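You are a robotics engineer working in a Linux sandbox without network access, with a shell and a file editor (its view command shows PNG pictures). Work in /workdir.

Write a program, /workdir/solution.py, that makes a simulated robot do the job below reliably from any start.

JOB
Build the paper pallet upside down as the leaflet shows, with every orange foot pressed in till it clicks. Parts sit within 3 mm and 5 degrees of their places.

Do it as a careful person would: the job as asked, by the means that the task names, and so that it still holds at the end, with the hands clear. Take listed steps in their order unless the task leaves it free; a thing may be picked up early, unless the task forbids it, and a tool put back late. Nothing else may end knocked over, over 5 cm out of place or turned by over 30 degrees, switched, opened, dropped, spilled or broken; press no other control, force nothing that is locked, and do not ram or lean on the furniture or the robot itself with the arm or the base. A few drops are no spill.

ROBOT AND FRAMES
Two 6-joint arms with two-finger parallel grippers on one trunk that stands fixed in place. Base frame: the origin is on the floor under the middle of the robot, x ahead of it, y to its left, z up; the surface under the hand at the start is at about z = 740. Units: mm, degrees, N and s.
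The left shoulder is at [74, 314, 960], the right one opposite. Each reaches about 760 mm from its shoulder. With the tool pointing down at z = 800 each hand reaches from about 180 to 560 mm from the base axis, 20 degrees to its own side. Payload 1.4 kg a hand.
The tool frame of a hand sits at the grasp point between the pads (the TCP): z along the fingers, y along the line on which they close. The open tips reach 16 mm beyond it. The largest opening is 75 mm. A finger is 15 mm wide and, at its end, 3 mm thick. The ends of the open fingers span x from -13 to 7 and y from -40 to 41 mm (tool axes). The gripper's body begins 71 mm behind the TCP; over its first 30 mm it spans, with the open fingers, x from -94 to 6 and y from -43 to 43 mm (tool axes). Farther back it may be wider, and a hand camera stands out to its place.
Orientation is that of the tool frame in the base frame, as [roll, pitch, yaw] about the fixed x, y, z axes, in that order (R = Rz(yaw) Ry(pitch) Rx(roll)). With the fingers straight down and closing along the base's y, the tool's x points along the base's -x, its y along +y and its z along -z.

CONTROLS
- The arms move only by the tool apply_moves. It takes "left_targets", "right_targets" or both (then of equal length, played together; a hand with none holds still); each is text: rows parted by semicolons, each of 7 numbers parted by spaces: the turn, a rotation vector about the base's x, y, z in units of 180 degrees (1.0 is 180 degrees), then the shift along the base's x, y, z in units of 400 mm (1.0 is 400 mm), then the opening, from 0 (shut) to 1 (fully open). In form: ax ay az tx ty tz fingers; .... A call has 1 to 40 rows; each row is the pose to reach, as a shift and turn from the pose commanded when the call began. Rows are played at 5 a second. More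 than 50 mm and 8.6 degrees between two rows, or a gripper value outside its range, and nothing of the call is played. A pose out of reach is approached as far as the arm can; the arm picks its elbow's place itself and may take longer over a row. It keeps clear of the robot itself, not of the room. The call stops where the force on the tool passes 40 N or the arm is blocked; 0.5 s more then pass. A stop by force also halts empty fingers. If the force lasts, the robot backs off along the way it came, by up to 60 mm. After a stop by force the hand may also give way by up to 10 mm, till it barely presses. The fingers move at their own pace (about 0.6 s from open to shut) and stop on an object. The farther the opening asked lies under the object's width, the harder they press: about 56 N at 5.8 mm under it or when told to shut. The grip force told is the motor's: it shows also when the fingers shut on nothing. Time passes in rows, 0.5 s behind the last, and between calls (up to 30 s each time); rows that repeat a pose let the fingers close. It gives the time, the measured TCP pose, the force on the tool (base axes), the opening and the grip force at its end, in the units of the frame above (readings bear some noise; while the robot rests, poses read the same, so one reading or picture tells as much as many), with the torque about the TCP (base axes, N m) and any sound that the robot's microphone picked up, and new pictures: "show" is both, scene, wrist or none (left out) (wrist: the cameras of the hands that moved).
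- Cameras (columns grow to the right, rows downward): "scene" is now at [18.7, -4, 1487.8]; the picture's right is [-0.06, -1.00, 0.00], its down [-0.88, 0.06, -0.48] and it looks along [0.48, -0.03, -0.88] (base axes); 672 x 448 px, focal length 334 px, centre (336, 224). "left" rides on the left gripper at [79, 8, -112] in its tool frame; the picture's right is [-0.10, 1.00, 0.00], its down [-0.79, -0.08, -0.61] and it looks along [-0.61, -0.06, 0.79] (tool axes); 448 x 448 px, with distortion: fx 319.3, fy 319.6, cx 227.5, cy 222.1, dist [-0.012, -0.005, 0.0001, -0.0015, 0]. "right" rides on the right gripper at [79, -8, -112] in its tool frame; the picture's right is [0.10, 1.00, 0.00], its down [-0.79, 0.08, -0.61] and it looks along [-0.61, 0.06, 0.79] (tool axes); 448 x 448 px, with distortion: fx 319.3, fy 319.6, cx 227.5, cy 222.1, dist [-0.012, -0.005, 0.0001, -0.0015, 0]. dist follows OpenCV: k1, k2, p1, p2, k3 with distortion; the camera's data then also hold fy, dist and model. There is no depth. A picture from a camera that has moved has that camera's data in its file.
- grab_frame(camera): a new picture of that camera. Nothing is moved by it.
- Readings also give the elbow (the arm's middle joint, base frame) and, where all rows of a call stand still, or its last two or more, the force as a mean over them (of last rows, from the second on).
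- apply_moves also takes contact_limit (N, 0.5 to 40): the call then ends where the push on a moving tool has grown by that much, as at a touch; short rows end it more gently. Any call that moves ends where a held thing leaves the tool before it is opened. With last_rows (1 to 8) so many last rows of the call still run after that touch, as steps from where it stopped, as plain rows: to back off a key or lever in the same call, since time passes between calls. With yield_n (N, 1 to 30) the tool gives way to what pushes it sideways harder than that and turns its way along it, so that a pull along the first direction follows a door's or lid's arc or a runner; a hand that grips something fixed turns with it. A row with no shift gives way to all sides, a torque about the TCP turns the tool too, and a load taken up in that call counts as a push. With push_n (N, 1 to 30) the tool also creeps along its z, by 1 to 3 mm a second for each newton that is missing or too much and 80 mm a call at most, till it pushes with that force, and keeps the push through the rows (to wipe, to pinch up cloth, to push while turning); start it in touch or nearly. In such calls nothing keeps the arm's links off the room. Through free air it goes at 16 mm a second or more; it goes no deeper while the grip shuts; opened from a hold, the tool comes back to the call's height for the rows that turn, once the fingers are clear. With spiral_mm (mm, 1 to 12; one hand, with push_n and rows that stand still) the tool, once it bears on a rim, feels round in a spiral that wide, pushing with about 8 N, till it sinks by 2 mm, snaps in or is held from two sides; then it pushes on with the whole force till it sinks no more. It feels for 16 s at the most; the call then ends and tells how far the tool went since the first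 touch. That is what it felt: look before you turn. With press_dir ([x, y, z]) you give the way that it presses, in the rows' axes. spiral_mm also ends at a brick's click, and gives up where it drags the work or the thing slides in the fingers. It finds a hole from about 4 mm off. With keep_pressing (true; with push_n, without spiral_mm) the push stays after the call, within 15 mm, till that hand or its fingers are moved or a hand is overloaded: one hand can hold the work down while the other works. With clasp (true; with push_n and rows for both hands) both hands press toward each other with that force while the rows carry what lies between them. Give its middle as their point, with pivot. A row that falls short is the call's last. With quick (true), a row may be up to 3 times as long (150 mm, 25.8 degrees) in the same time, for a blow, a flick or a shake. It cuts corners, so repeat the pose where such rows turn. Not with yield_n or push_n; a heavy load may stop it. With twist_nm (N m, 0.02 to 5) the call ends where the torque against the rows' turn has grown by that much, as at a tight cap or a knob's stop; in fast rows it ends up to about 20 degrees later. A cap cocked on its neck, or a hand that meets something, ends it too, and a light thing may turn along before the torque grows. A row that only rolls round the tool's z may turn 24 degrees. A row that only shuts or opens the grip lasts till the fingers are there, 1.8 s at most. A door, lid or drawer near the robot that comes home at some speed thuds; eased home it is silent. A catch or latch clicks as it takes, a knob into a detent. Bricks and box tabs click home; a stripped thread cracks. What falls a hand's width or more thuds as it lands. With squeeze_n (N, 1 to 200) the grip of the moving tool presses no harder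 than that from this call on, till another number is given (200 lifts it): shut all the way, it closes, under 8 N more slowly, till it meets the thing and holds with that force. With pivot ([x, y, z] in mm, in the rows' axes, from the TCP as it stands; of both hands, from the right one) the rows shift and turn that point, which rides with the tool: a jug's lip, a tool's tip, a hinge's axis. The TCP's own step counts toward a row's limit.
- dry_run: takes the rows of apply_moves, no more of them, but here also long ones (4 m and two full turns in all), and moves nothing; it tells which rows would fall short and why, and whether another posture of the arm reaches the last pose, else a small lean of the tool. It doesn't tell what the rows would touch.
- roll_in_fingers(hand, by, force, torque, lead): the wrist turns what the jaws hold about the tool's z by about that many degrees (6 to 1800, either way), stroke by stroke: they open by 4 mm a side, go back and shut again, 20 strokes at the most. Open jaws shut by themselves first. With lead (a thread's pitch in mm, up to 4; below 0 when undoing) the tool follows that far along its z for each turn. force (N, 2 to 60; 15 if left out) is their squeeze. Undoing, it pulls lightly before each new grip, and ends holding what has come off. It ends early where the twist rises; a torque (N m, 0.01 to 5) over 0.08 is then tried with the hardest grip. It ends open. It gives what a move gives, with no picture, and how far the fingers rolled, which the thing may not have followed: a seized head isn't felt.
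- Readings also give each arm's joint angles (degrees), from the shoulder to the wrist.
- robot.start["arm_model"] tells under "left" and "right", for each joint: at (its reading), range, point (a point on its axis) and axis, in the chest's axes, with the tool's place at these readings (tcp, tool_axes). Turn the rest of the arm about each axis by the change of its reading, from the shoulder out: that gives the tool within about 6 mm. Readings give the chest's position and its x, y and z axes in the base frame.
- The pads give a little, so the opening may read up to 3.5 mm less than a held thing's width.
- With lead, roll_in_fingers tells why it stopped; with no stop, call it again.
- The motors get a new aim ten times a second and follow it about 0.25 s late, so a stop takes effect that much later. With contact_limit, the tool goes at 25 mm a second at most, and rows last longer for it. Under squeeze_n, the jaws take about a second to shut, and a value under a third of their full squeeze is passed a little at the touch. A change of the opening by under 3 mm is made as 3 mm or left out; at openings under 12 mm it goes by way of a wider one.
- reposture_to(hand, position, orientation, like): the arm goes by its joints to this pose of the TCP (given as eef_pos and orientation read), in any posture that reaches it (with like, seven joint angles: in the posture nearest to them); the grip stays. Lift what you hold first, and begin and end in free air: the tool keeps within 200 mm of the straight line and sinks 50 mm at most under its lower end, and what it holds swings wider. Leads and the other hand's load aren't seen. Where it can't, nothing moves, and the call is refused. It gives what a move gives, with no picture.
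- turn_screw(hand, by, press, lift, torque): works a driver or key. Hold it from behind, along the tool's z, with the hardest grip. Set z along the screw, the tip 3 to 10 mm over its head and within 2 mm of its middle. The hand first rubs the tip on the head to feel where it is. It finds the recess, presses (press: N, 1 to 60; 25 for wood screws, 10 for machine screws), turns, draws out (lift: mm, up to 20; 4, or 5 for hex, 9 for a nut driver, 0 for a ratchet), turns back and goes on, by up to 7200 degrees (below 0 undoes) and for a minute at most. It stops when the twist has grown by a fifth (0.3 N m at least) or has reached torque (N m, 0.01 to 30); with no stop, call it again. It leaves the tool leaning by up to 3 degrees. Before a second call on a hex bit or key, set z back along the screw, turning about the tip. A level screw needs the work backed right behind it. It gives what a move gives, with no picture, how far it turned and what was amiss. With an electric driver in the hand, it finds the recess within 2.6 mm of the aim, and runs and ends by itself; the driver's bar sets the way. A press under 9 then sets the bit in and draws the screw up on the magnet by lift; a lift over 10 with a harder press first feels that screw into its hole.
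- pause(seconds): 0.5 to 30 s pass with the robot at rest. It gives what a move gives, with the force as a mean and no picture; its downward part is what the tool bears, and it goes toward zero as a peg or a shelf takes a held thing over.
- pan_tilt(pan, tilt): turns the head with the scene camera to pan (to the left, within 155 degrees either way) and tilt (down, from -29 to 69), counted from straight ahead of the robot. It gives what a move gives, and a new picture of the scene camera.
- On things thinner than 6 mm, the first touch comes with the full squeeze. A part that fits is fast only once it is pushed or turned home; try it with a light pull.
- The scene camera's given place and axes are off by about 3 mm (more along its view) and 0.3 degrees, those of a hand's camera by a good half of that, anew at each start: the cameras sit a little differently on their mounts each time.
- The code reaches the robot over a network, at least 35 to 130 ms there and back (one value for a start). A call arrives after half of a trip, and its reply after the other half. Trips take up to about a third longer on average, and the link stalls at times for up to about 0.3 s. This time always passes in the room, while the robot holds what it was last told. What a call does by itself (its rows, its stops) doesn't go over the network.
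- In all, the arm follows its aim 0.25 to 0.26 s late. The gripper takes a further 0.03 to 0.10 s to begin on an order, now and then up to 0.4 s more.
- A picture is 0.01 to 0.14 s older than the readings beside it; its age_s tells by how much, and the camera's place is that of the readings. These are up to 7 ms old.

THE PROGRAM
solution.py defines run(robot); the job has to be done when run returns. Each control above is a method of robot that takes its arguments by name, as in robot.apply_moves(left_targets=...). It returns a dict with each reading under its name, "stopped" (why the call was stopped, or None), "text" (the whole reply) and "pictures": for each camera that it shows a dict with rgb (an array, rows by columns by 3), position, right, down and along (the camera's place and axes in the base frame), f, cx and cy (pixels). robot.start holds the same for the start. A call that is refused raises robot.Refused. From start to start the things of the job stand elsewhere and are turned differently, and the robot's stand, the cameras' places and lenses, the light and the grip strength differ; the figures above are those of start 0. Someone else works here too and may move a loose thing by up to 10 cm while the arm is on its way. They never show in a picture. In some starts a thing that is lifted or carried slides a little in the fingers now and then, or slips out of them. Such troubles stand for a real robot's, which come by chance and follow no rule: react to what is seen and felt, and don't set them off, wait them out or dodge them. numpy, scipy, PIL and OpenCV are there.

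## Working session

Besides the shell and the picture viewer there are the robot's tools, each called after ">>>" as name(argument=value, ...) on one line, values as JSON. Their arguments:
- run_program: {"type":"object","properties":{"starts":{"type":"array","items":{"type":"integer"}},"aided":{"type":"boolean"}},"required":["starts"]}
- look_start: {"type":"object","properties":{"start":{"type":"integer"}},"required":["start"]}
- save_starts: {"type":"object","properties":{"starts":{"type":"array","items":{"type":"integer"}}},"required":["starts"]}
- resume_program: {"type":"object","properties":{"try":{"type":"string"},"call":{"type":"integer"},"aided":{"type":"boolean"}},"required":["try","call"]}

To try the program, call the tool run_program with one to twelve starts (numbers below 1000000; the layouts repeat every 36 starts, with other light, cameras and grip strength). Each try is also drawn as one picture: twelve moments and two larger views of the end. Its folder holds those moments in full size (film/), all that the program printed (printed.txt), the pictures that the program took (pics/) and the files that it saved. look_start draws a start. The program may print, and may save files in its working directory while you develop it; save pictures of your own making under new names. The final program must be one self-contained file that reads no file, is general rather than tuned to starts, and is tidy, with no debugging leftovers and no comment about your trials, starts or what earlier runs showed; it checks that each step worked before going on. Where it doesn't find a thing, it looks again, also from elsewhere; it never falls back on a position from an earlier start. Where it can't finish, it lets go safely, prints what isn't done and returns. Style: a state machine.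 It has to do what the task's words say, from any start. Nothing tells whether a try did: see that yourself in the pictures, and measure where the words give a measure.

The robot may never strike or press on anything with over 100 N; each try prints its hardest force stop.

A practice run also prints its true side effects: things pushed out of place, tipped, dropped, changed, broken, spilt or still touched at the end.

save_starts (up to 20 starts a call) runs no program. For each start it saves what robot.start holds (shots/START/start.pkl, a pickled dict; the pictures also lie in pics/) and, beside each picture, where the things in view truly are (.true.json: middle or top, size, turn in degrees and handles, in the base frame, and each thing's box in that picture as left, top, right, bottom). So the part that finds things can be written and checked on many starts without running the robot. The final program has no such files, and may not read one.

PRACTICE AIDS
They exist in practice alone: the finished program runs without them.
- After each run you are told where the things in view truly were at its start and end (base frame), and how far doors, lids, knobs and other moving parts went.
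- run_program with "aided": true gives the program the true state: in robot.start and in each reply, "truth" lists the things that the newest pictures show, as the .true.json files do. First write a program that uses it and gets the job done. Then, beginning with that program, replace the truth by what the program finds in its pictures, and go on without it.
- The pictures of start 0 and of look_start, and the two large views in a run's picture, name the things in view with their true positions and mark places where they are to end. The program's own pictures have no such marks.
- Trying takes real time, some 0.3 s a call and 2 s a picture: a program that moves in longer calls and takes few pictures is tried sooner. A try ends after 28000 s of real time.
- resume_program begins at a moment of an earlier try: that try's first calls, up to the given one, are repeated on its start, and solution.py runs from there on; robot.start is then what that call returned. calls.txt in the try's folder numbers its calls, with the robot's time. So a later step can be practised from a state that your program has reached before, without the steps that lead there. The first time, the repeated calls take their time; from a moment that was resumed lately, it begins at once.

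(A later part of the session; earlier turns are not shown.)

```bash
cd /workdir && cat src/a_geom.py src/b_arm.py
```

```text
import math
from contextlib import suppress

import cv2
import numpy as np
from scipy.spatial.transform import Rotation

UP = np.array([0.0, 0.0, 1.0])


# ---------------------------------------------------------------- geometry
# Poses are 4 x 4 matrices; lengths are in mm and angles in degrees.

def unit(v):
    v = np.asarray(v, float)
    return v / np.maximum(np.linalg.norm(v, axis=-1, keepdims=True), 1e-9)


def rot_x(a):
    c, s = math.cos(math.radians(a)), math.sin(math.radians(a))
    return np.array([[1.0, 0, 0], [0, c, -s], [0, s, c]])


def rot_y(a):
    c, s = math.cos(math.radians(a)), math.sin(math.radians(a))
    return np.array([[c, 0, s], [0, 1.0, 0], [-s, 0, c]])


def rot_z(a):
    c, s = math.cos(math.radians(a)), math.sin(math.radians(a))
    return np.array([[c, -s, 0], [s, c, 0], [0, 0, 1.0]])


def rot(vector):
    return cv2.Rodrigues(np.radians(np.asarray(vector, float)))[0]


def turn_of(matrix):
    return Rotation.from_matrix(matrix[:3, :3]).as_rotvec(degrees=True)


def pose(place=(0, 0, 0), turn=None):
    out = np.eye(4)
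    out[:3, 3] = place
    if turn is not None:
        out[:3, :3] = turn
    return out


def inverse(T):
    return pose(-T[:3, :3].T @ T[:3, 3], T[:3, :3].T)


def carry(T, points):
    return np.asarray(points, float) @ T[:3, :3].T + T[:3, 3]


def shifted(T, by):
    return pose(T[:3, 3] + by, T[:3, :3])


def nudged(T, twist):
    """T shifted and turned about its origin, both in the outer frame's axes."""
    return pose(T[:3, 3] + twist[:3], rot(twist[3:]) @ T[:3, :3])


def twist_between(start, end):
    return np.r_[end[:3, 3] - start[:3, 3], turn_of(end[:3, :3] @ start[:3, :3].T)]


def angle_between(a, b):
    return math.degrees(math.acos(min(1.0, max(-1.0, float(unit(a) @ unit(b))))))


def heading(v):
    return math.degrees(math.atan2(v[1], v[0]))


def swing(a, b):
    """The least turn that takes direction a to direction b."""
    return rot(unit(np.cross(a, b)) * angle_between(a, b))


# -------------------------------------------------------------- kinematics

SIDES = {"left": 1, "right": -1}
JOINT_LOW = np.array([-148.0, -88, 2, -88, 2, -118])
JOINT_HIGH = np.array([173.0, 118, 175, 88, 178, 118])
SHOULDER_OUT, UPPER_ARM, FOREARM, WRIST = 20.0, 264.0, np.array([-60.0, 0, 245]), 73.75
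TCP_FROM_WRIST = np.array([44.0, 0, 166.57])
FOREARM_LENGTH = float(np.linalg.norm(FOREARM))
FOREARM_BEND = math.degrees(math.atan2(-FOREARM[0], FOREARM[2]))
LONGEST_REACH = UPPER_ARM + FOREARM_LENGTH - 1.8


def arm_base(side):
    return np.array([60.0, 300.0 * SIDES[side], 960.0])


def arm_chain(side, q):
    """The tool's pose and the places of shoulder, elbow and both wrist joints."""
    sign = SIDES[side]
    plane = rot_z(-sign * q[0])
    shoulder = arm_base(side) + plane[:, 0] * SHOULDER_OUT
    elbow = shoulder + plane @ rot_y(q[1])[:, 2] * UPPER_ARM
    pitch = elbow + plane @ rot_y(q[1] + q[2]) @ FOREARM
    turn = plane @ rot_y(q[1] + q[2] + q[3])
    wrist = pitch + turn[:, 2] * WRIST
    turn = turn @ rot_x(-sign * (q[4] - 90)) @ rot_z(-sign * q[5])
    return pose(wrist + turn @ TCP_FROM_WRIST, turn), np.array([shoulder, elbow, pitch, wrist])


def forward(side, q):
    return arm_chain(side, q)[0]


def arm_plane(side, T):
    """For tool poses: the arm's azimuth, the wrist's pitch, and how far out and up the forearm's end lies."""
    R = T[..., :3, :3]
    wrist = T[..., :3, 3] - R @ TCP_FROM_WRIST - arm_base(side)
    azimuth = np.arctan2(wrist[..., 1], wrist[..., 0])
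    pitch = np.arctan2(R[..., 0, 2] * np.cos(azimuth) + R[..., 1, 2] * np.sin(azimuth), R[..., 2, 2]) % (2 * np.pi)
    out = np.hypot(wrist[..., 0], wrist[..., 1]) - SHOULDER_OUT - WRIST * np.sin(pitch)
    return azimuth, pitch, out, wrist[..., 2] - WRIST * np.cos(pitch)


def overreach(side, T):
    """The shifts by which tool poses lie beyond the arm's reach."""
    azimuth, _, out, up = arm_plane(side, T)
    excess = np.maximum(1 - LONGEST_REACH / np.hypot(out, up), 0)
    return np.stack([out * np.cos(azimuth), out * np.sin(azimuth), up], axis=-1) * excess[..., None]


def backward(side, T):
    """Joint angles, elbow up, for a tool pose or a stack of them; beyond reach the arm falls short."""
    sign = SIDES[side]
    azimuth, pitch, out, up = arm_plane(side, T)
    across = T[..., 1, :3] * np.cos(azimuth)[..., None] - T[..., 0, :3] * np.sin(azimuth)[..., None]
    span = np.clip(np.hypot(out, up), 50, LONGEST_REACH)
    elbow = np.arccos((span ** 2 - UPPER_ARM ** 2 - FOREARM_LENGTH ** 2) / (2 * UPPER_ARM * FOREARM_LENGTH))
    shoulder = np.arctan2(out, up) - np.arctan2(FOREARM_LENGTH * np.sin(elbow), UPPER_ARM + FOREARM_LENGTH * np.cos(elbow))
    elbow = elbow + math.radians(FOREARM_BEND)
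    return np.degrees(np.stack([-sign * azimuth, shoulder, elbow, pitch - shoulder - elbow,
                                np.pi / 2 + sign * np.arcsin(np.clip(across[..., 2], -1, 1)),
                                -sign * np.arctan2(across[..., 0], across[..., 1])], axis=-1))


def joint_room(q):
    """Degrees left to the nearest joint stop."""
    return np.minimum(q - JOINT_LOW, JOINT_HIGH - q).min(axis=-1)


# --------------------------------------------------------------------- arm

class Calibration:
    """Kalman filter on how the true tool pose differs from the one that is read.

    State: joint offsets (6), passing joint errors (6), base shift and tilt (6),
    tool shift and turn (6), sag of shoulder, elbow and wrist (3) and more or less backlash (6).
    """

    PASSING = slice(6, 12)
    SPREAD = np.r_[1, 1.5, 2, 2, 2, 3, [0.18] * 6, 6, 6, 3, 0.3, 0.3, 0.01, 2, 2, 2, 0.3, 0.3, 0.01, 1, 1, 0.7,
                   [0.08] * 6]
    BACKLASH = np.array([0.17, 0.07, 0.07, 0.09, 0.09, 0.09])

    def __init__(self, side):
        self.side = side
        self.x = np.zeros(len(self.SPREAD))
        self.P = np.diag(self.SPREAD ** 2)

    @property
    def backlash(self):
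        return np.maximum(self.BACKLASH + self.x[27:], 0)

    def _joint_errors(self, q, way, x):
        sag = np.sin(np.radians(np.cumsum(q[1:4]) - [0, FOREARM_BEND, 0]))
        return x[:6] + x[self.PASSING] - (self.BACKLASH + x[27:]) * way + np.r_[0, x[24:27] * sag, 0, 0]

    def _frames(self, x):
        base = pose(arm_base(self.side))
        return nudged(base, x[12:18]) @ inverse(base), nudged(np.eye(4), x[18:24])

    def tool(self, q, way=0, x=None):
        """True tool pose at the readings q, reached with the joints moving that way."""
        x = self.x if x is None else x
        base, tool = self._frames(x)
        return base @ forward(self.side, q + self._joint_errors(q, way, x)) @ tool

    def nominal(self, T):
        base, tool = self._frames(self.x)
        return inverse(base) @ T @ inverse(tool)

    def joints(self, T):
        """The readings at which the tool truly has the pose T (or a stack of poses)."""
        true = backward(self.side, self.nominal(T))
        sag = np.sin(np.radians(np.cumsum(true[..., 1:4], axis=-1) - [0, FOREARM_BEND, 0]))
        q = true - self.x[:6] - self.x[self.PASSING]
        q[..., 1:4] -= self.x[24:27] * sag
        return q

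    def travelled(self, by):
        keep = np.ones(len(self.x))
        keep[self.PASSING] = np.exp(-np.abs(by).max() / 40 - np.minimum(np.abs(by), 1) * 0.1)
        self.x *= keep
        self.P = self.P * np.outer(keep, keep) + np.diag((1 - keep ** 2) * self.SPREAD ** 2)

    def distrust(self):
        """Allows for a larger error of the joints where the arm stands now."""
        self.P[self.PASSING, self.PASSING] += np.eye(6) * 0.6 ** 2

    def _slope(self, q, way):
        here = self.tool(q, way)
        steps = np.eye(len(self.x)) * 0.01
        return np.array([twist_between(here, self.tool(q, way, self.x + s)) for s in steps]).T / 0.01

    def doubt(self, q, way):
        slope = self._slope(q, way)
        return slope @ self.P @ slope.T

    def learn(self, q, way, seen, doubt_after):
        """Takes in a tool pose and its covariance that were fitted from the present doubt."""
        slope = self._slope(q, way)
        before = slope @ self.P @ slope.T
        gain = self.P @ slope.T @ np.linalg.inv(before)
        for _ in range(3):
            self.x = self.x + gain @ twist_between(self.tool(q, way), seen)
        self.P = self.P - gain @ (before - doubt_after) @ gain.T


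class Mishap(Exception):
    """A step did not go as meant."""


class Link:
    """The robot's controls, with the last readings and all that was heard."""

    def __init__(self, robot):
        self.robot, self.reply, self.sounds, self.arms = robot, robot.start, [], []

    def call(self, name, **arguments):
        reply = getattr(self.robot, name)(**arguments)
        logcall(name, arguments, reply)  #DEV
        if reply.get("heard"):
            self.sounds.append(str(reply["heard"]))
        if "left_eef_pos" in reply:
            self.reply = reply
            for arm in self.arms:
                arm.refresh()
        return reply

    def view(self, camera):
        return View(self.call("grab_frame", camera=camera)["pictures"][camera])


class Arm:
    """Moves one arm by true tool poses, leading each joint by what its friction holds back."""

    STIFFNESS = np.array([80.0, 80, 80, 10, 10, 10])

    def __init__(self, link, side):
        self.link, self.side = link, side
        self.calibration = Calibration(side)
        self.q = self._read_joints()
        self.aim, self.aim_known = self.q.copy(), True
        self.way = np.zeros(6)
        self.bias = np.array([0, -0.2, -0.1, -0.1, 0, 0])
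        self.drag = np.array([0.45, 1.2, 0.8, 0.8, 0.65, 0.6])
        self.opening, self.failed_poses = 75.0, []
        link.arms.append(self)

    def _read_joints(self):
        return np.delete(np.array(self.link.reply[self.side + "_joint angles"], float), 2)

    def refresh(self):
        """Takes the joints from the pose reading, which is finer than the joint readings."""
        read = self._read_joints()
        fine = backward(self.side, self.read_pose())
        q = np.clip(fine, read - 0.06, read + 0.06) if np.all(np.abs(fine - read) < 1) else read
        self.calibration.travelled(np.where(np.abs(q - self.q) > 0.1, q - self.q, 0))
        self.way = np.clip(self.way + (q - self.q) / 0.2, -1, 1)
        self.q = q

    def read_pose(self):
        reply = self.link.reply
        turn = Rotation.from_euler("xyz", reply[self.side + "_orientation"], degrees=True)
        return pose(reply[self.side + "_eef_pos"], turn.as_matrix())

    @property
    def tool(self):
        return self.calibration.tool(self.q, self.way)

    @property
    def width(self):
        return self.link.reply[self.side + "_width"]

    @property
    def force(self):
        return np.array(self.link.reply[self.side + "_force"])

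    def _rows_between(self, last, aim):
        count = 1
        while True:
            rows = [last + (aim - last) * k / count for k in range(count + 1)]
            poses = [forward(self.side, row) for row in rows]
            steps = np.array([twist_between(a, b) for a, b in zip(poses, poses[1:])])
            excess = max(np.linalg.norm(steps[:, :3], axis=1).max() / 48, np.linalg.norm(steps[:, 3:], axis=1).max() / 8.4)
            if excess <= 1:
                return rows[1:]
            count = max(count + 1, int(count * excess))

    def play(self, aims, **options):
        """Plays joint aims as rows."""
        rows = [row for last, aim in zip([self.aim] + list(aims), aims) for row in self._rows_between(last, aim)]
        for first in range(0, len(rows), 40):
            batch, origin = rows[first:first + 40], forward(self.side, self.aim)
            steps = [twist_between(origin, forward(self.side, aim)) for aim in batch]
            text = "; ".join(" ".join("%.5f" % v for v in (*s[3:] / 180, *s[:3] / 400, self.opening / 75)) for s in steps)
            reply = self.link.call("apply_moves", **{self.side + "_targets": text}, **options)
            self.aim = batch[-1]
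            if reply["stopped"] or any("out of reach" in key for key in reply):
                self.aim, self.aim_known = self.q + self.bias, False
                raise Mishap("the %s arm stopped: %s" % (self.side, reply["stopped"] or "out of reach"))

    def lead(self, q):
        """How far each joint's aim has to run ahead of it; the shoulder rubs harder the more it bears."""
        out = np.linalg.norm(arm_chain(self.side, q)[1][3, :2] - arm_base(self.side)[:2])
        return self.drag * [1, max(out, 230) / 340, 1, 1, 1, 1]

    def follow(self, path, rest=1, free=True):
        """Leads the joints through these angles; in free air it learns from where they come to rest."""
        play = self.calibration.backlash
        aims, last, way, run = [], self.q - play * self.way, self.way * 0.6, np.zeros(6)
        for q in path:
            moving = np.abs(q - last) > 0.08
            run = np.where(moving, np.where(run * (q - last) > 0, run, 0) + q - last, run)
            way, last = np.where(moving, np.sign(q - last), way), np.where(moving, q, last)
            aims.append(np.clip(last + self.bias + way * (self.lead(q) + play), JOINT_LOW + 0.3, JOINT_HIGH - 0.3))
        self.play(aims + aims[-1:] * rest)
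        self.way = np.where(np.abs(run) > 0.35, np.sign(run), self.way)
        if free and self.aim_known:
            miss = np.where(np.abs(way) == 1, np.clip(last + way * play - self.q, -1, 1), 0)
            self.bias += 0.3 * miss
            self.drag = np.clip(self.drag + 0.08 * way * miss, 0.2, 1.8)
        elif free:
            self.aim, self.aim_known = self.q + self.bias + way * self.lead(self.q), True

    def line(self, start, goal, step):
        """Joint angles along the straight way between two tool poses."""
        twist = twist_between(start, goal)
        count = int(max(np.linalg.norm(twist[:3]), 4 * np.linalg.norm(twist[3:])) / step) + 1
        return list(self.calibration.joints(np.array([nudged(start, twist * k / count) for k in range(1, count + 1)])))

    def glide(self, goal, step=12.0, free=True):
        self.follow(self.line(self.tool, goal, step), free=free)

    def descend(self, goal, height):
        """Comes down to a pose from this height, each time in the same way, so that its miss repeats."""
        top = raised(goal, height)
        rise = self.line(self.tool, raised(self.tool, max(0.0, top[2, 3] - self.tool[2, 3])), 12)
        way_down = self.line(top, goal, 3.5)
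        start = self.calibration.joints(top)
        still = np.abs(way_down[-1] - start) < 0.4
        aside = start - 0.8 * still * np.where(way_down[-1] - start < -0.05, -1, 1)
        self.follow(rise + [aside, aside, start] + way_down, free=False)

    def bearing(self, force):
        """The change of the joints' aims that makes the tool bear down, slantwise where that spares the weak wrist."""
        here = forward(self.side, self.q)[:3, 3]
        levers = np.array([forward(self.side, self.q + step)[:3, 3] - here for step in np.eye(6) * 0.01]) / math.radians(0.01)
        down, out = (np.degrees(force * levers @ way / 1000 / self.STIFFNESS)
                     for way in (-UP, unit((here - arm_base(self.side)) * [1, 1, 0])))
        change = down + out * np.clip((np.clip(down[3], -5, 5) - down[3]) / out[3], -0.3, 0.3)
        return np.r_[change[:3], np.clip(change[3:], -6, 6)]

    def grip(self, opening, rows=4, **options):
        self.opening = opening
        self.play([self.aim] * rows, **options)
```

```bash
cd /workdir && cat src/c_parts.py src/d_view.py
```

```text
# ------------------------------------------------------------------- parts
# Each part's frame lies in its middle. Solids are (half sizes, centre height, round).

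TABLE = 740.0
CORE_RADIUS, CORE_BORE, CORE_HALF = 22.0, 18.0, 30.0
SHAFT_RADIUS, FLANGE_RADIUS, FOOT_HALF, FLANGE_UNDER = 16.8, 24.0, 41.0, 29.0
DECK_HALF, RUNNER_HALF = np.array([200.0, 150, 10]), np.array([150.0, 29, 8])
COLUMNS, HOLE_OUT = (-160.0, 0.0, 160.0), 110.0
HOLES = [(x, y) for x in COLUMNS for y in (-HOLE_OUT, HOLE_OUT)]
RECESS_DEPTH, RECESS_RADIUS, DISC_RADIUS = 10.0, 23.3, 16.3
RUNNER_HOLE, CHAMFER, RUNNER_BORE_DEPTH = 18.2, 1.2, 6.0

# For each kind, the ways it can rest: the tilt of its axis and the height of its middle.
RESTS = {"deck": [(0, DECK_HALF[2])], "runner": [(0, RUNNER_HALF[2])], "core": [(0, CORE_HALF), (90, CORE_RADIUS)],
         "foot": [(0, FOOT_HALF), (84.1, 21.0), (180, FOOT_HALF)]}

SOLIDS = {
    "deck": [(DECK_HALF, 0.0, False)],
    "runner": [(RUNNER_HALF, 0.0, False)],
    "core": [(np.array([CORE_RADIUS, CORE_RADIUS, CORE_HALF]), 0.0, True)],
    "foot": [(np.array([SHAFT_RADIUS, SHAFT_RADIUS, 35.0]), -6.0, True),
             (np.array([FLANGE_RADIUS, FLANGE_RADIUS, 6.0]), 35.0, True)],
}

# Kinds of edge, by what tells their inner side from their outer side, and the pixels by which blur shifts each.
WARM, BRIGHT, DISC, ORANGE, GLOSS, PALE, TUBE, BORE = EDGE_KINDS = range(8)
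BLEED = np.array([0.2, -0.2, 0.0, 0.0, 0.1, 0.3, 0.0, -0.2])


def circle(centre, radius, count, kind, inward=False):
    angle = (np.arange(count) + 0.5) * 2 * np.pi / count
    out = np.c_[np.cos(angle), np.sin(angle), np.zeros(count)]
    return np.c_[centre + radius * out, np.cross(UP, out), -out if inward else out, np.full(count, kind)]


def segment(start, end, outward, spacing, kind):
    start, end = np.asarray(start, float), np.asarray(end, float)
    count = max(2, int(np.linalg.norm(end - start) / spacing))
    along = (np.arange(count)[:, None] + 0.5) / count
    return np.c_[start + (end - start) * along, np.tile(np.r_[unit(end - start), unit(outward), kind], (count, 1))]


def rays_hit(solids, eye, points, grow=0.0, beyond=np.inf):
    """Which rays from the eye meet the solids, no farther than so much beyond their point."""
    way = points - eye
    reach = 1 + beyond / np.linalg.norm(way, axis=1)
    way = np.where(np.abs(way) < 1e-6, 1e-6, way)
    hit = np.zeros(len(points), bool)
    for half, height, is_round in solids:
        origin = eye - [0, 0, height]
        a, b = (-half - grow - origin) / way, (half + grow - origin) / way
        near, far = np.minimum(a, b).max(axis=1), np.maximum(a, b).min(axis=1)
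        if is_round:
            square = (way[:, :2] ** 2).sum(axis=1)
            middle = -(way[:, :2] @ origin[:2]) / square
            room = middle ** 2 - (origin[:2] @ origin[:2] - (half[0] + grow) ** 2) / square
            span = np.sqrt(np.maximum(room, 0))
            near, far = np.maximum(near, middle - span), np.minimum(far, middle + span)
        hit |= (near < far) & (far > 0) & (near < reach)
    return hit


class Part:
    """A thing on the table: its kind, its pose and the solids that it fills."""

    def __init__(self, kind, at, solids=None):
        self.kind, self.at = kind, at
        self.solids = solids or SOLIDS[kind]
        self.failures, self.seen_from = 0, None

    @property
    def place(self):
        return self.at[:3, 3]

    @property
    def axis(self):
        return self.at[:3, 2]

    def distance(self, points):
        """Signed distance of points from the part's surface."""
        local = (points - self.place) @ self.at[:3, :3]
        best = np.inf
        for half, height, is_round in self.solids:
            gap = np.abs(local - [0, 0, height]) - half
            if is_round:
                gap = np.stack([np.hypot(local[..., 0], local[..., 1]) - half[0], gap[..., 2]], axis=-1)
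            best = np.minimum(best, np.linalg.norm(np.maximum(gap, 0), axis=-1) + np.minimum(gap.max(axis=-1), 0))
        return best

    def hulls(self):
        """For each solid, points whose convex hull it is."""
        out = []
        for half, height, is_round in self.solids:
            ring = circle(0, 1, 16, 0)[:, :2] if is_round else np.array([[1, 1], [1, -1], [-1, 1], [-1, -1]])
            points = np.array([(x, y, z) for x, y in ring for z in (-1, 1)]) * half + height * UP
            out.append(carry(self.at, points))
        return out

    @property
    def bottom(self):
        return min(hull[:, 2].min() for hull in self.hulls())

    def at_rest(self, floor):
        """The pose in which the part comes to rest when it is let go on a level surface."""
        lean = angle_between(self.axis, UP)
        lean = min(lean, 180 - lean) if self.kind == "core" else lean
        tilt, height = min(RESTS[self.kind], key=lambda rest: abs(rest[0] - lean))
        way = self.axis if 0 < tilt < 180 else self.at[:3, 0]
        return pose(np.r_[self.place[:2], floor + height], rot_z(heading(way)) @ rot_y(tilt))

    def propped(self):
        """The poses, higher or with one end higher, that look much alike from where the part was first seen."""
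        if self.seen_from is None:
            return []
        half = self.at[:3, 0] * RUNNER_HALF[0] if self.kind == "runner" else self.axis * FOOT_HALF
        ends = [[end + (self.seen_from - end) * up / (self.seen_from - end)[2] for up in range(-20, 61, 20)]
                for end in (self.place - half, self.place + half)]
        return [pose((a + b) / 2, swing(half, b - a) @ self.at[:3, :3]) for a in ends[0] for b in ends[1]
                if abs(np.linalg.norm(b - a) / np.linalg.norm(2 * half) - 1) < 0.15]

    def bounds(self):
        """The lowest and the highest corner of a box round the part."""
        half = np.max([half + abs(height) * UP for half, height, _ in self.solids], axis=0)
        reach = np.abs(self.at[:3, :3]) @ half
        return self.place - reach, self.place + reach

    def hides(self, eye, points, grow, beyond):
        back = inverse(self.at)
        return rays_hit(self.solids, carry(back, eye), carry(back, points), grow, beyond)

    def edges(self, eye):
        """Points, directions, outward normals and kinds of the edges seen from the eye."""
        local_eye = carry(inverse(self.at), eye)
        rows = getattr(self, "_%s_edges" % self.kind)(local_eye)
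        turn = self.at[:3, :3].T
        points, along = carry(self.at, rows[:, :3]), rows[:, 3:6] @ turn
        normal = unit(np.cross(points - eye, along))
        normal *= np.where((normal * (rows[:, 6:9] @ turn)).sum(axis=1) < 0, -1, 1)[:, None]
        return points, along, normal, rows[:, 9].astype(int)

    @staticmethod
    def _board_edges(half, eye, spacing, free_kind):
        rows = []
        for out in np.array([[1.0, 0, 0], [-1, 0, 0], [0, 1, 0], [0, -1, 0]]):
            middle, run = (out + UP) * half, np.cross(UP, out) * (half - 3)
            wall_seen = (eye - middle) @ out > 0.1 * abs(eye[2])
            rows.append(segment(middle - run, middle + run, out, spacing, BRIGHT if wall_seen else free_kind))
        return rows

    def _deck_edges(self, eye):
        rows = self._board_edges(DECK_HALF, eye, 10, WARM)
        for hole in [np.array([x, y, DECK_HALF[2]]) for x, y in HOLES]:
            disc = circle(hole - RECESS_DEPTH * UP, DISC_RADIUS, 24, DISC, inward=True)
            at_mouth = disc[:, :3] + (eye - disc[:, :3]) * RECESS_DEPTH / (eye[2] - disc[0, 2])
            rows.append(disc[np.linalg.norm(at_mouth - hole, axis=1) < RECESS_RADIUS - 1.5])
            if np.linalg.norm(eye - hole) < 260:
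                rows.append(circle(hole, RECESS_RADIUS, 24, BRIGHT, inward=True))
        return np.vstack(rows)

    def _runner_edges(self, eye):
        rows = self._board_edges(RUNNER_HALF, eye, 6, PALE)
        for x in (-HOLE_OUT, HOLE_OUT):
            rows.append(circle(np.array([x, 0, RUNNER_HALF[2] - CHAMFER / 2]), RUNNER_HOLE + CHAMFER / 2, 24, PALE, inward=True))
        return np.vstack(rows)

    def _outline(self, eye, rims, tubes, kind):
        """The outline of a round part with these rims (height, radius) and walls (from, to, radius)."""
        rows = [circle(height * UP, radius, 32, kind) for height, radius in rims]
        away = max(np.hypot(eye[0], eye[1]), 1e-6)
        for low, high, radius in tubes:
            if away > radius + 1:
                for sense in (-1, 1):
                    out = rot_z(heading(eye) + sense * math.degrees(math.acos(radius / away)))[:, 0]
                    rows.append(segment(radius * out + low * UP, radius * out + high * UP, out, 4, kind))
        rows = np.vstack(rows)
        normal = unit(np.cross(rows[:, :3] - eye, rows[:, 3:6]))
        normal *= np.sign((normal * (rows[:, :3] - np.clip(rows[:, 2:3], -25, 35) * UP)).sum(axis=1))[:, None]
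        rows[:, 6:9] = normal
        return rows[~rays_hit(self.solids, eye, rows[:, :3] + 1.4 * normal)]

    def _core_edges(self, eye):
        rows = [self._outline(eye, [(-CORE_HALF, CORE_RADIUS), (CORE_HALF, CORE_RADIUS)],
                              [(-CORE_HALF, CORE_HALF, CORE_RADIUS)], TUBE)]
        if abs(eye[2]) - CORE_HALF > 0.3 * np.hypot(eye[0], eye[1]):
            rows.append(circle(np.sign(eye[2]) * (CORE_HALF - 0.7) * UP, CORE_BORE, 28, BORE, inward=True))
        return np.vstack(rows)

    def _foot_edges(self, eye):
        rims = [(-FOOT_HALF, SHAFT_RADIUS - 1.5), (FLANGE_UNDER, FLANGE_RADIUS), (FOOT_HALF - 1, FLANGE_RADIUS - 0.3)]
        tubes = [(-FOOT_HALF + 4, FLANGE_UNDER, SHAFT_RADIUS), (FLANGE_UNDER, FOOT_HALF - 1, FLANGE_RADIUS)]
        rows = self._outline(eye, rims, tubes, ORANGE)
        if eye[2] > FOOT_HALF:
            rows[rows[:, 2] == FOOT_HALF - 1, 9] = GLOSS
        return rows


# ---------------------------------------------------------------- pictures

def paint(plane, pixels, value):
    """Fills the convex hull of these pixels."""
    cv2.fillConvexPoly(plane, cv2.convexHull(np.round(pixels * 8).astype(np.int32)), value, shift=3)


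class View:
    """A picture with its camera's lens and pose, and its colours made independent of brightness."""

    def __init__(self, picture):
        axes = np.array([picture["right"], picture["down"], picture["along"]], float).T
        self.camera = pose(picture["position"], Rotation.from_matrix(axes).as_matrix())
        self.focus = float(picture["f"])
        self.lens = np.array([[self.focus, 0, picture["cx"]], [0, picture.get("fy", self.focus), picture["cy"]], [0, 0, 1]])
        self.bend = np.array(picture.get("dist", np.zeros(5)), float)
        self.rgb = self._balanced(cv2.GaussianBlur(np.asarray(picture["rgb"], np.float32), (0, 0), 0.6))
        self.free = np.zeros(self.rgb.shape[:2], np.uint8)
        self.free[2:-2, 2:-2] = 1
        log = np.log(self.rgb + 6)
        self.warmth = log[..., 0] - log[..., 2]
        self.redness = log[..., 0] - log[..., 1]
        self.light = log[..., 1]

    @staticmethod
    def _balanced(rgb):
        """Takes out the colour cast, as far as the blue table shows it."""
        red, green, blue = np.log(rgb[::3, ::3].reshape(-1, 3).T + 6)
        table = (red - blue < -0.1) & (red - green < -0.03) & (green > 3.3)
        if table.sum() < 600:
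            return rgb
        warmer = np.clip(-0.37 - np.percentile((red - blue)[table], 25), -0.08, 0.2)
        redder = np.clip(-0.19 - np.percentile((red - green)[table], 25), -0.04, 0.08)
        return rgb * np.exp([redder, 0, redder - warmer]).astype(np.float32)

    @property
    def eye(self):
        return self.camera[:3, 3]

    def pixels(self, points):
        local = (points - self.eye) @ self.camera[:3, :3]
        depth = np.maximum(local[..., 2], 1)
        x, y = np.clip(local[..., 0] / depth, -2, 2), np.clip(local[..., 1] / depth, -2, 2)
        k1, k2, p1, p2, k3 = self.bend
        r = x * x + y * y
        scale = 1 + r * (k1 + r * (k2 + r * k3))
        bent = np.stack([x * scale + 2 * p1 * x * y + p2 * (r + 2 * x * x),
                         y * scale + 2 * p2 * x * y + p1 * (r + 2 * y * y)], axis=-1)
        return bent * np.diag(self.lens)[:2] + self.lens[:2, 2]

    def rays(self, pixels):
        flat = cv2.undistortPoints(np.asarray(pixels, float).reshape(-1, 1, 2), self.lens, self.bend)[:, 0]
        return unit(np.c_[flat, np.ones(len(flat))]) @ self.camera[:3, :3].T

    def on_level(self, pixels, height):
        rays = self.rays(pixels)
        return self.eye + rays * ((height - self.eye[2]) / np.minimum(rays[:, 2], -0.05))[:, None]

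    @staticmethod
    def sample(plane, pixels, mode=cv2.INTER_LINEAR):
        grid = np.ascontiguousarray(pixels if pixels.ndim == 3 else pixels[None], np.float32)
        values = cv2.remap(plane, grid, None, mode)
        return values if pixels.ndim == 3 else values[0]

    def sees(self, pixels):
        return self.sample(self.free, pixels, cv2.INTER_NEAREST) > 0

    def shape_of(self, hulls):
        """The mask of the pixels that these convex hulls cover."""
        mask = np.zeros_like(self.free)
        for hull in hulls:
            paint(mask, self.pixels(hull), 1)
        return mask

    def covered_by(self, part):
        """The mask of the pixels that a part covers; one can see through a runner's holes."""
        mask = self.shape_of(part.hulls())
        for x in (-HOLE_OUT, HOLE_OUT) if part.kind == "runner" else ():
            top, bottom = (self.shape_of([carry(part.at, circle(np.array([x, 0, z]), RUNNER_HOLE, 24, 0)[:, :3])])
                           for z in (RUNNER_HALF[2], RUNNER_BORE_DEPTH - RUNNER_HALF[2]))
            mask[(top & bottom) > 0] = 0
        return mask

    def edge_offsets(self, points, normals, kinds, reach):
        """Seeks each edge across its run. Gives which were found, and how far outward they lie, in pixels."""
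        at = self.pixels(points)
        out = unit(self.pixels(points + 0.1 * normals) - at)
        steps = np.arange(-reach - 2.5, reach + 2.6, 0.5)
        line = at[:, None] + out[:, None] * steps[:, None]
        beside = np.c_[-out[:, 1], out[:, 0]][:, None]
        profile = sum(self.sample(self.rgb, line + k * beside) for k in (-1, 0, 1)) / 3
        free = self.sees(line)
        inner = (profile[:, :-10] + profile[:, 1:-9] + profile[:, 2:-8] + profile[:, 3:-7]) / 4
        outer = (profile[:, 7:-3] + profile[:, 8:-2] + profile[:, 9:-1] + profile[:, 10:]) / 4
        score = edge_scores(np.log(inner + 6), np.log(outer + 6), kinds) * (free[:, :-10] & free[:, 10:])
        best = (score * (1 - 0.4 * (steps[5:-5] / reach) ** 2)).argmax(axis=1)
        each = np.arange(len(points))
        slope = ((profile[:, :-2] - profile[:, 2:]) * (inner - outer)[each, best][:, None]).sum(axis=2)
        near = best[:, None] + 4 + np.arange(-3, 4)
        weight = np.maximum(slope[each[:, None], near], 0) ** 2 + 1e-9
        contrast = np.log((inner[each, best].sum(axis=1) + 18) / (outer[each, best].sum(axis=1) + 18))
        offset = (weight * steps[1:-1][near]).sum(axis=1) / weight.sum(axis=1) - BLEED[kinds] - 0.25 * contrast
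        found = self.rays(at + out * offset[:, None])
        return score[each, best] > 0.12, self.focus * (found * normals).sum(axis=1)


def ramp(value, low, high):
    return np.clip((value - low) / (high - low), 0, 1)


def edge_scores(inner, outer, kinds):
    """How well the step between two log colours suits each kind of edge."""
    step = inner - outer
    warmer, redder, brighter = step[..., 0] - step[..., 2], step[..., 0] - step[..., 1], step[..., 1]
    warmth, redness = inner[..., 0] - inner[..., 2], inner[..., 0] - inner[..., 1]
    card = ramp(warmth, 0.1, 0.3) * ramp(redness, 0.62, 0.5)
    orange, pink = ramp(redness, 0.35, 0.5) * 1.5 * redder, 1.5 * redness - 0.5 * warmth
    glare = np.maximum(3.75 * redder - 1.25 * warmer, 0.5 * brighter) * ramp(pink, -0.02, 0.06) * ramp(warmth, 0.1, 0.25)
    choices = {
        WARM: card * (0.8 * warmer + 0.3 * step[..., 0]),
        BRIGHT: card * brighter,
        DISC: card * warmer,
        ORANGE: orange,
        GLOSS: np.maximum(orange, glare),
        PALE: card * (0.8 * brighter + 0.25 * step[..., 0]),
        TUBE: card * np.maximum(warmer, 0.6 * np.abs(brighter) + np.maximum(redder, -2.2 * redder)),
        BORE: card * brighter * ramp(warmth - warmer, 0.0, 0.15),
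    }
    return np.choose(kinds[:, None], [choices[kind] for kind in EDGE_KINDS])


class Freedom:
    """A way in which parts may lie off their assumed poses: twists about a centre, scaled to one sigma."""

    def __init__(self, parts, centre, twists):
        self.parts, self.centre, self.twists = parts, np.array(centre, float), np.array(twists, float).reshape(-1, 6).T

    @classmethod
    def level(cls, parts, shift, turn, lift=0.0, tilt=0.0):
        spread = np.diag([shift, shift, lift, tilt, tilt, turn])
        return cls(parts, parts[0].place, spread[np.diag(spread) > 0])

    def motion(self, amounts):
        return nudged(pose(self.centre), self.twists @ amounts) @ pose(-self.centre)

    def velocities(self, points):
        turns = np.radians(self.twists[3:].T)
        return self.twists[:3].T + np.cross(turns, (points - self.centre)[:, None])


class Fit:
    """Fits the edges of parts to a picture. A freedom whose parts are None belongs to the camera."""

    EDGE_NOISE = 0.8

    def __init__(self, view, parts, freedoms, screens=()):
        self.view, self.parts, self.freedoms, self.screens = view, parts, freedoms, list(screens)
        self.first_camera = view.camera.copy()
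        self.first_poses = [part.at.copy() for part in parts]
        ends = np.cumsum([0] + [f.twists.shape[1] for f in freedoms])
        self.spans = [slice(a, b) for a, b in zip(ends, ends[1:])]
        self.amounts = np.zeros(ends[-1])
        self.doubt = np.eye(ends[-1])
        self.shown, self.matched = np.zeros(len(parts)), np.zeros(len(parts))

    def apply(self, amounts):
        self.amounts = amounts
        self.view.camera = self.first_camera
        for part, at in zip(self.parts, self.first_poses):
            part.at = at
        for freedom, span in list(zip(self.freedoms, self.spans))[::-1]:
            motion = freedom.motion(amounts[span])
            if freedom.parts is None:
                self.view.camera = motion @ self.view.camera
            for part in freedom.parts or ():
                part.at = motion @ part.at

    def undo(self):
        self.apply(np.zeros(len(self.amounts)))

    def visible_edges(self):
        """Edge points in sight with their normals, kinds, parts' numbers and velocities per freedom."""
        eye, found = self.view.eye, []
        for number, part in enumerate(self.parts):
            points, _, normals, kinds = part.edges(eye)
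            keep = self.view.sees(self.view.pixels(points)) if len(points) else np.zeros(0, bool)
            if not keep.any():
                continue
            points, normals, kinds = points[keep], normals[keep], kinds[keep]
            keep = np.ones(len(points), bool)
            for other in self.parts + self.screens:
                if other is not part:
                    alike = other.kind == part.kind and part.kind != "runner"
                    keep &= ~other.hides(eye, points, -0.5 if other.kind == "deck" else 1.5, np.inf if alike else -2.5)
            speeds = np.zeros((len(points), len(self.amounts), 3))
            for freedom, span in zip(self.freedoms, self.spans):
                if freedom.parts is None:
                    speeds[:, span] = -freedom.velocities(points)
                elif part in freedom.parts:
                    speeds[:, span] = freedom.velocities(points)
            found.append([a[keep] for a in (points, normals, kinds, np.full(len(points), number), speeds)])
        if sum(len(f[0]) for f in found) < 6:
            return None
        return [np.concatenate(column) for column in zip(*found)]

    def search(self, blur=3.0, rounds=6):
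        """Finds the rough match from far off, by the colours on either side of the edges."""
        view, random = self.view, np.random.default_rng(0)
        planes = np.dstack([ramp(view.warmth, 0.15, 0.45) * ramp(view.redness, 0.62, 0.5), ramp(view.redness, 0.45, 0.6),
                            0.7 * view.light]).astype(np.float32)
        weights = {WARM: (1, 0, 0.2), BRIGHT: (0.3, 0, 0.8), DISC: (1, 0, 0), ORANGE: (0, 1, 0),
                   GLOSS: (0, 1, 0.3), PALE: (0.5, 0, 0.8), TUBE: (1, 0, 0), BORE: (0, 0, 0.8)}
        weights = np.array([weights[kind] for kind in EDGE_KINDS], np.float32)
        best = self.amounts[None] + random.normal(size=(900, len(self.amounts)))
        best[0] = self.amounts
        for round_ in range(rounds):
            edges = self.visible_edges()
            if edges is None:
                return self
            points, normals, kinds, _, speeds = edges
            width = max(1.0, blur * 0.8 ** round_)
            soft = cv2.GaussianBlur(planes, (0, 0), width * 0.7)
            out = unit(view.pixels(points + 0.1 * normals) - view.pixels(points)) * (width + 0.5)
            at = view.pixels(points + np.tensordot(best - self.amounts, speeds, (1, 1)))
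            step = ((view.sample(soft, at - out) - view.sample(soft, at + out)) * weights[kinds]).sum(axis=2)
            score = (np.clip(step, -0.3, 0.7) * (view.sees(at - out) & view.sees(at + out))).sum(axis=1)
            best = best[np.argsort(0.25 * (best ** 2).sum(axis=1) - score)[:16]]
            self.apply(best[0])
            picks = random.integers(0, 16, (3, 250))
            best = np.vstack([best, best[picks[0]] + 0.6 * (best[picks[1]] - best[picks[2]])
                              + random.normal(size=(250, len(self.amounts))) * 0.25 * 0.6 ** round_])
        return self

    def refine(self, reaches=(6, 4, 3, 2, 2)):
        """Robust least squares on the edges found within these numbers of pixels."""
        prior = np.eye(len(self.amounts))
        for reach in reaches:
            edges = self.visible_edges()
            if edges is None:
                self.shown[:], self.matched[:], self.doubt = 0, 0, prior
                break
            points, normals, kinds, owners, speeds = edges
            found, offsets = self.view.edge_offsets(points, normals, kinds, reach)
            scale = self.view.focus / np.linalg.norm(points - self.view.eye, axis=1)
            slopes = (speeds * normals[:, None]).sum(axis=2) * scale[:, None]
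            step = np.zeros(len(self.amounts))
            for width in (reach, reach * 0.6, reach * 0.4, max(reach * 0.3, 1.0)):
                weight = found / (1 + ((offsets - slopes @ step) / width) ** 2) ** 2 / self.EDGE_NOISE ** 2
                self.doubt = np.linalg.inv(slopes.T @ (slopes * weight[:, None]) + prior)
                step = self.doubt @ (slopes.T @ (weight * offsets) - self.amounts)
            self.apply(self.amounts + step)
            good = found & (np.abs(offsets - slopes @ step) < 1.0)
            behind = self.view.sample(self.view.warmth, self.view.pixels(points + 3 * normals / scale[:, None]))
            telling = np.where((kinds == TUBE) & (behind > 0.15), 0.3, 1)
            self.shown = np.bincount(owners, telling, len(self.parts))
            self.matched = np.bincount(owners, telling * good, len(self.parts))
            self.debug = (points, normals, kinds, owners, found, offsets - slopes @ step)  #DEV
        return self

    def share(self, part):
        """The share of the part's visible edges that were matched."""
        number = self.parts.index(part)
        return self.matched[number] / max(self.shown[number], 8)

    def count(self, part):
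        return self.matched[self.parts.index(part)]

    def contradicts(self, part):
        """Whether much of the part should be in sight, and isn't there."""
        return self.shown[self.parts.index(part)] >= 25 and self.share(part) < 0.35

    def covariance(self, freedom):
        span = self.spans[self.freedoms.index(freedom)]
        return freedom.twists @ self.doubt[span, span] @ freedom.twists.T


def best_fit(view, part, freedoms, screens):
    """Fits one part with ever wider freedoms till it matches, searching for the last; gives the share matched."""
    start, best = part.at, (0.0, part.at)
    for freedom in freedoms:
        part.at = start
        fit = Fit(view, [part], [freedom], screens)
        share = (fit.search() if freedom is freedoms[-1] else fit).refine((5, 4, 3, 2, 2)).share(part)
        say("      fit", round(share, 2), fit.shown, twist_between(start, part.at))  #DEV
        if share > best[0] + 0.07:
            best = (share, part.at)
            note("part", view, fit)  #DEV
        if best[0] > 0.8:
            break
    part.at = best[1] if best[0] > 0.45 else start
    return best[0]
```

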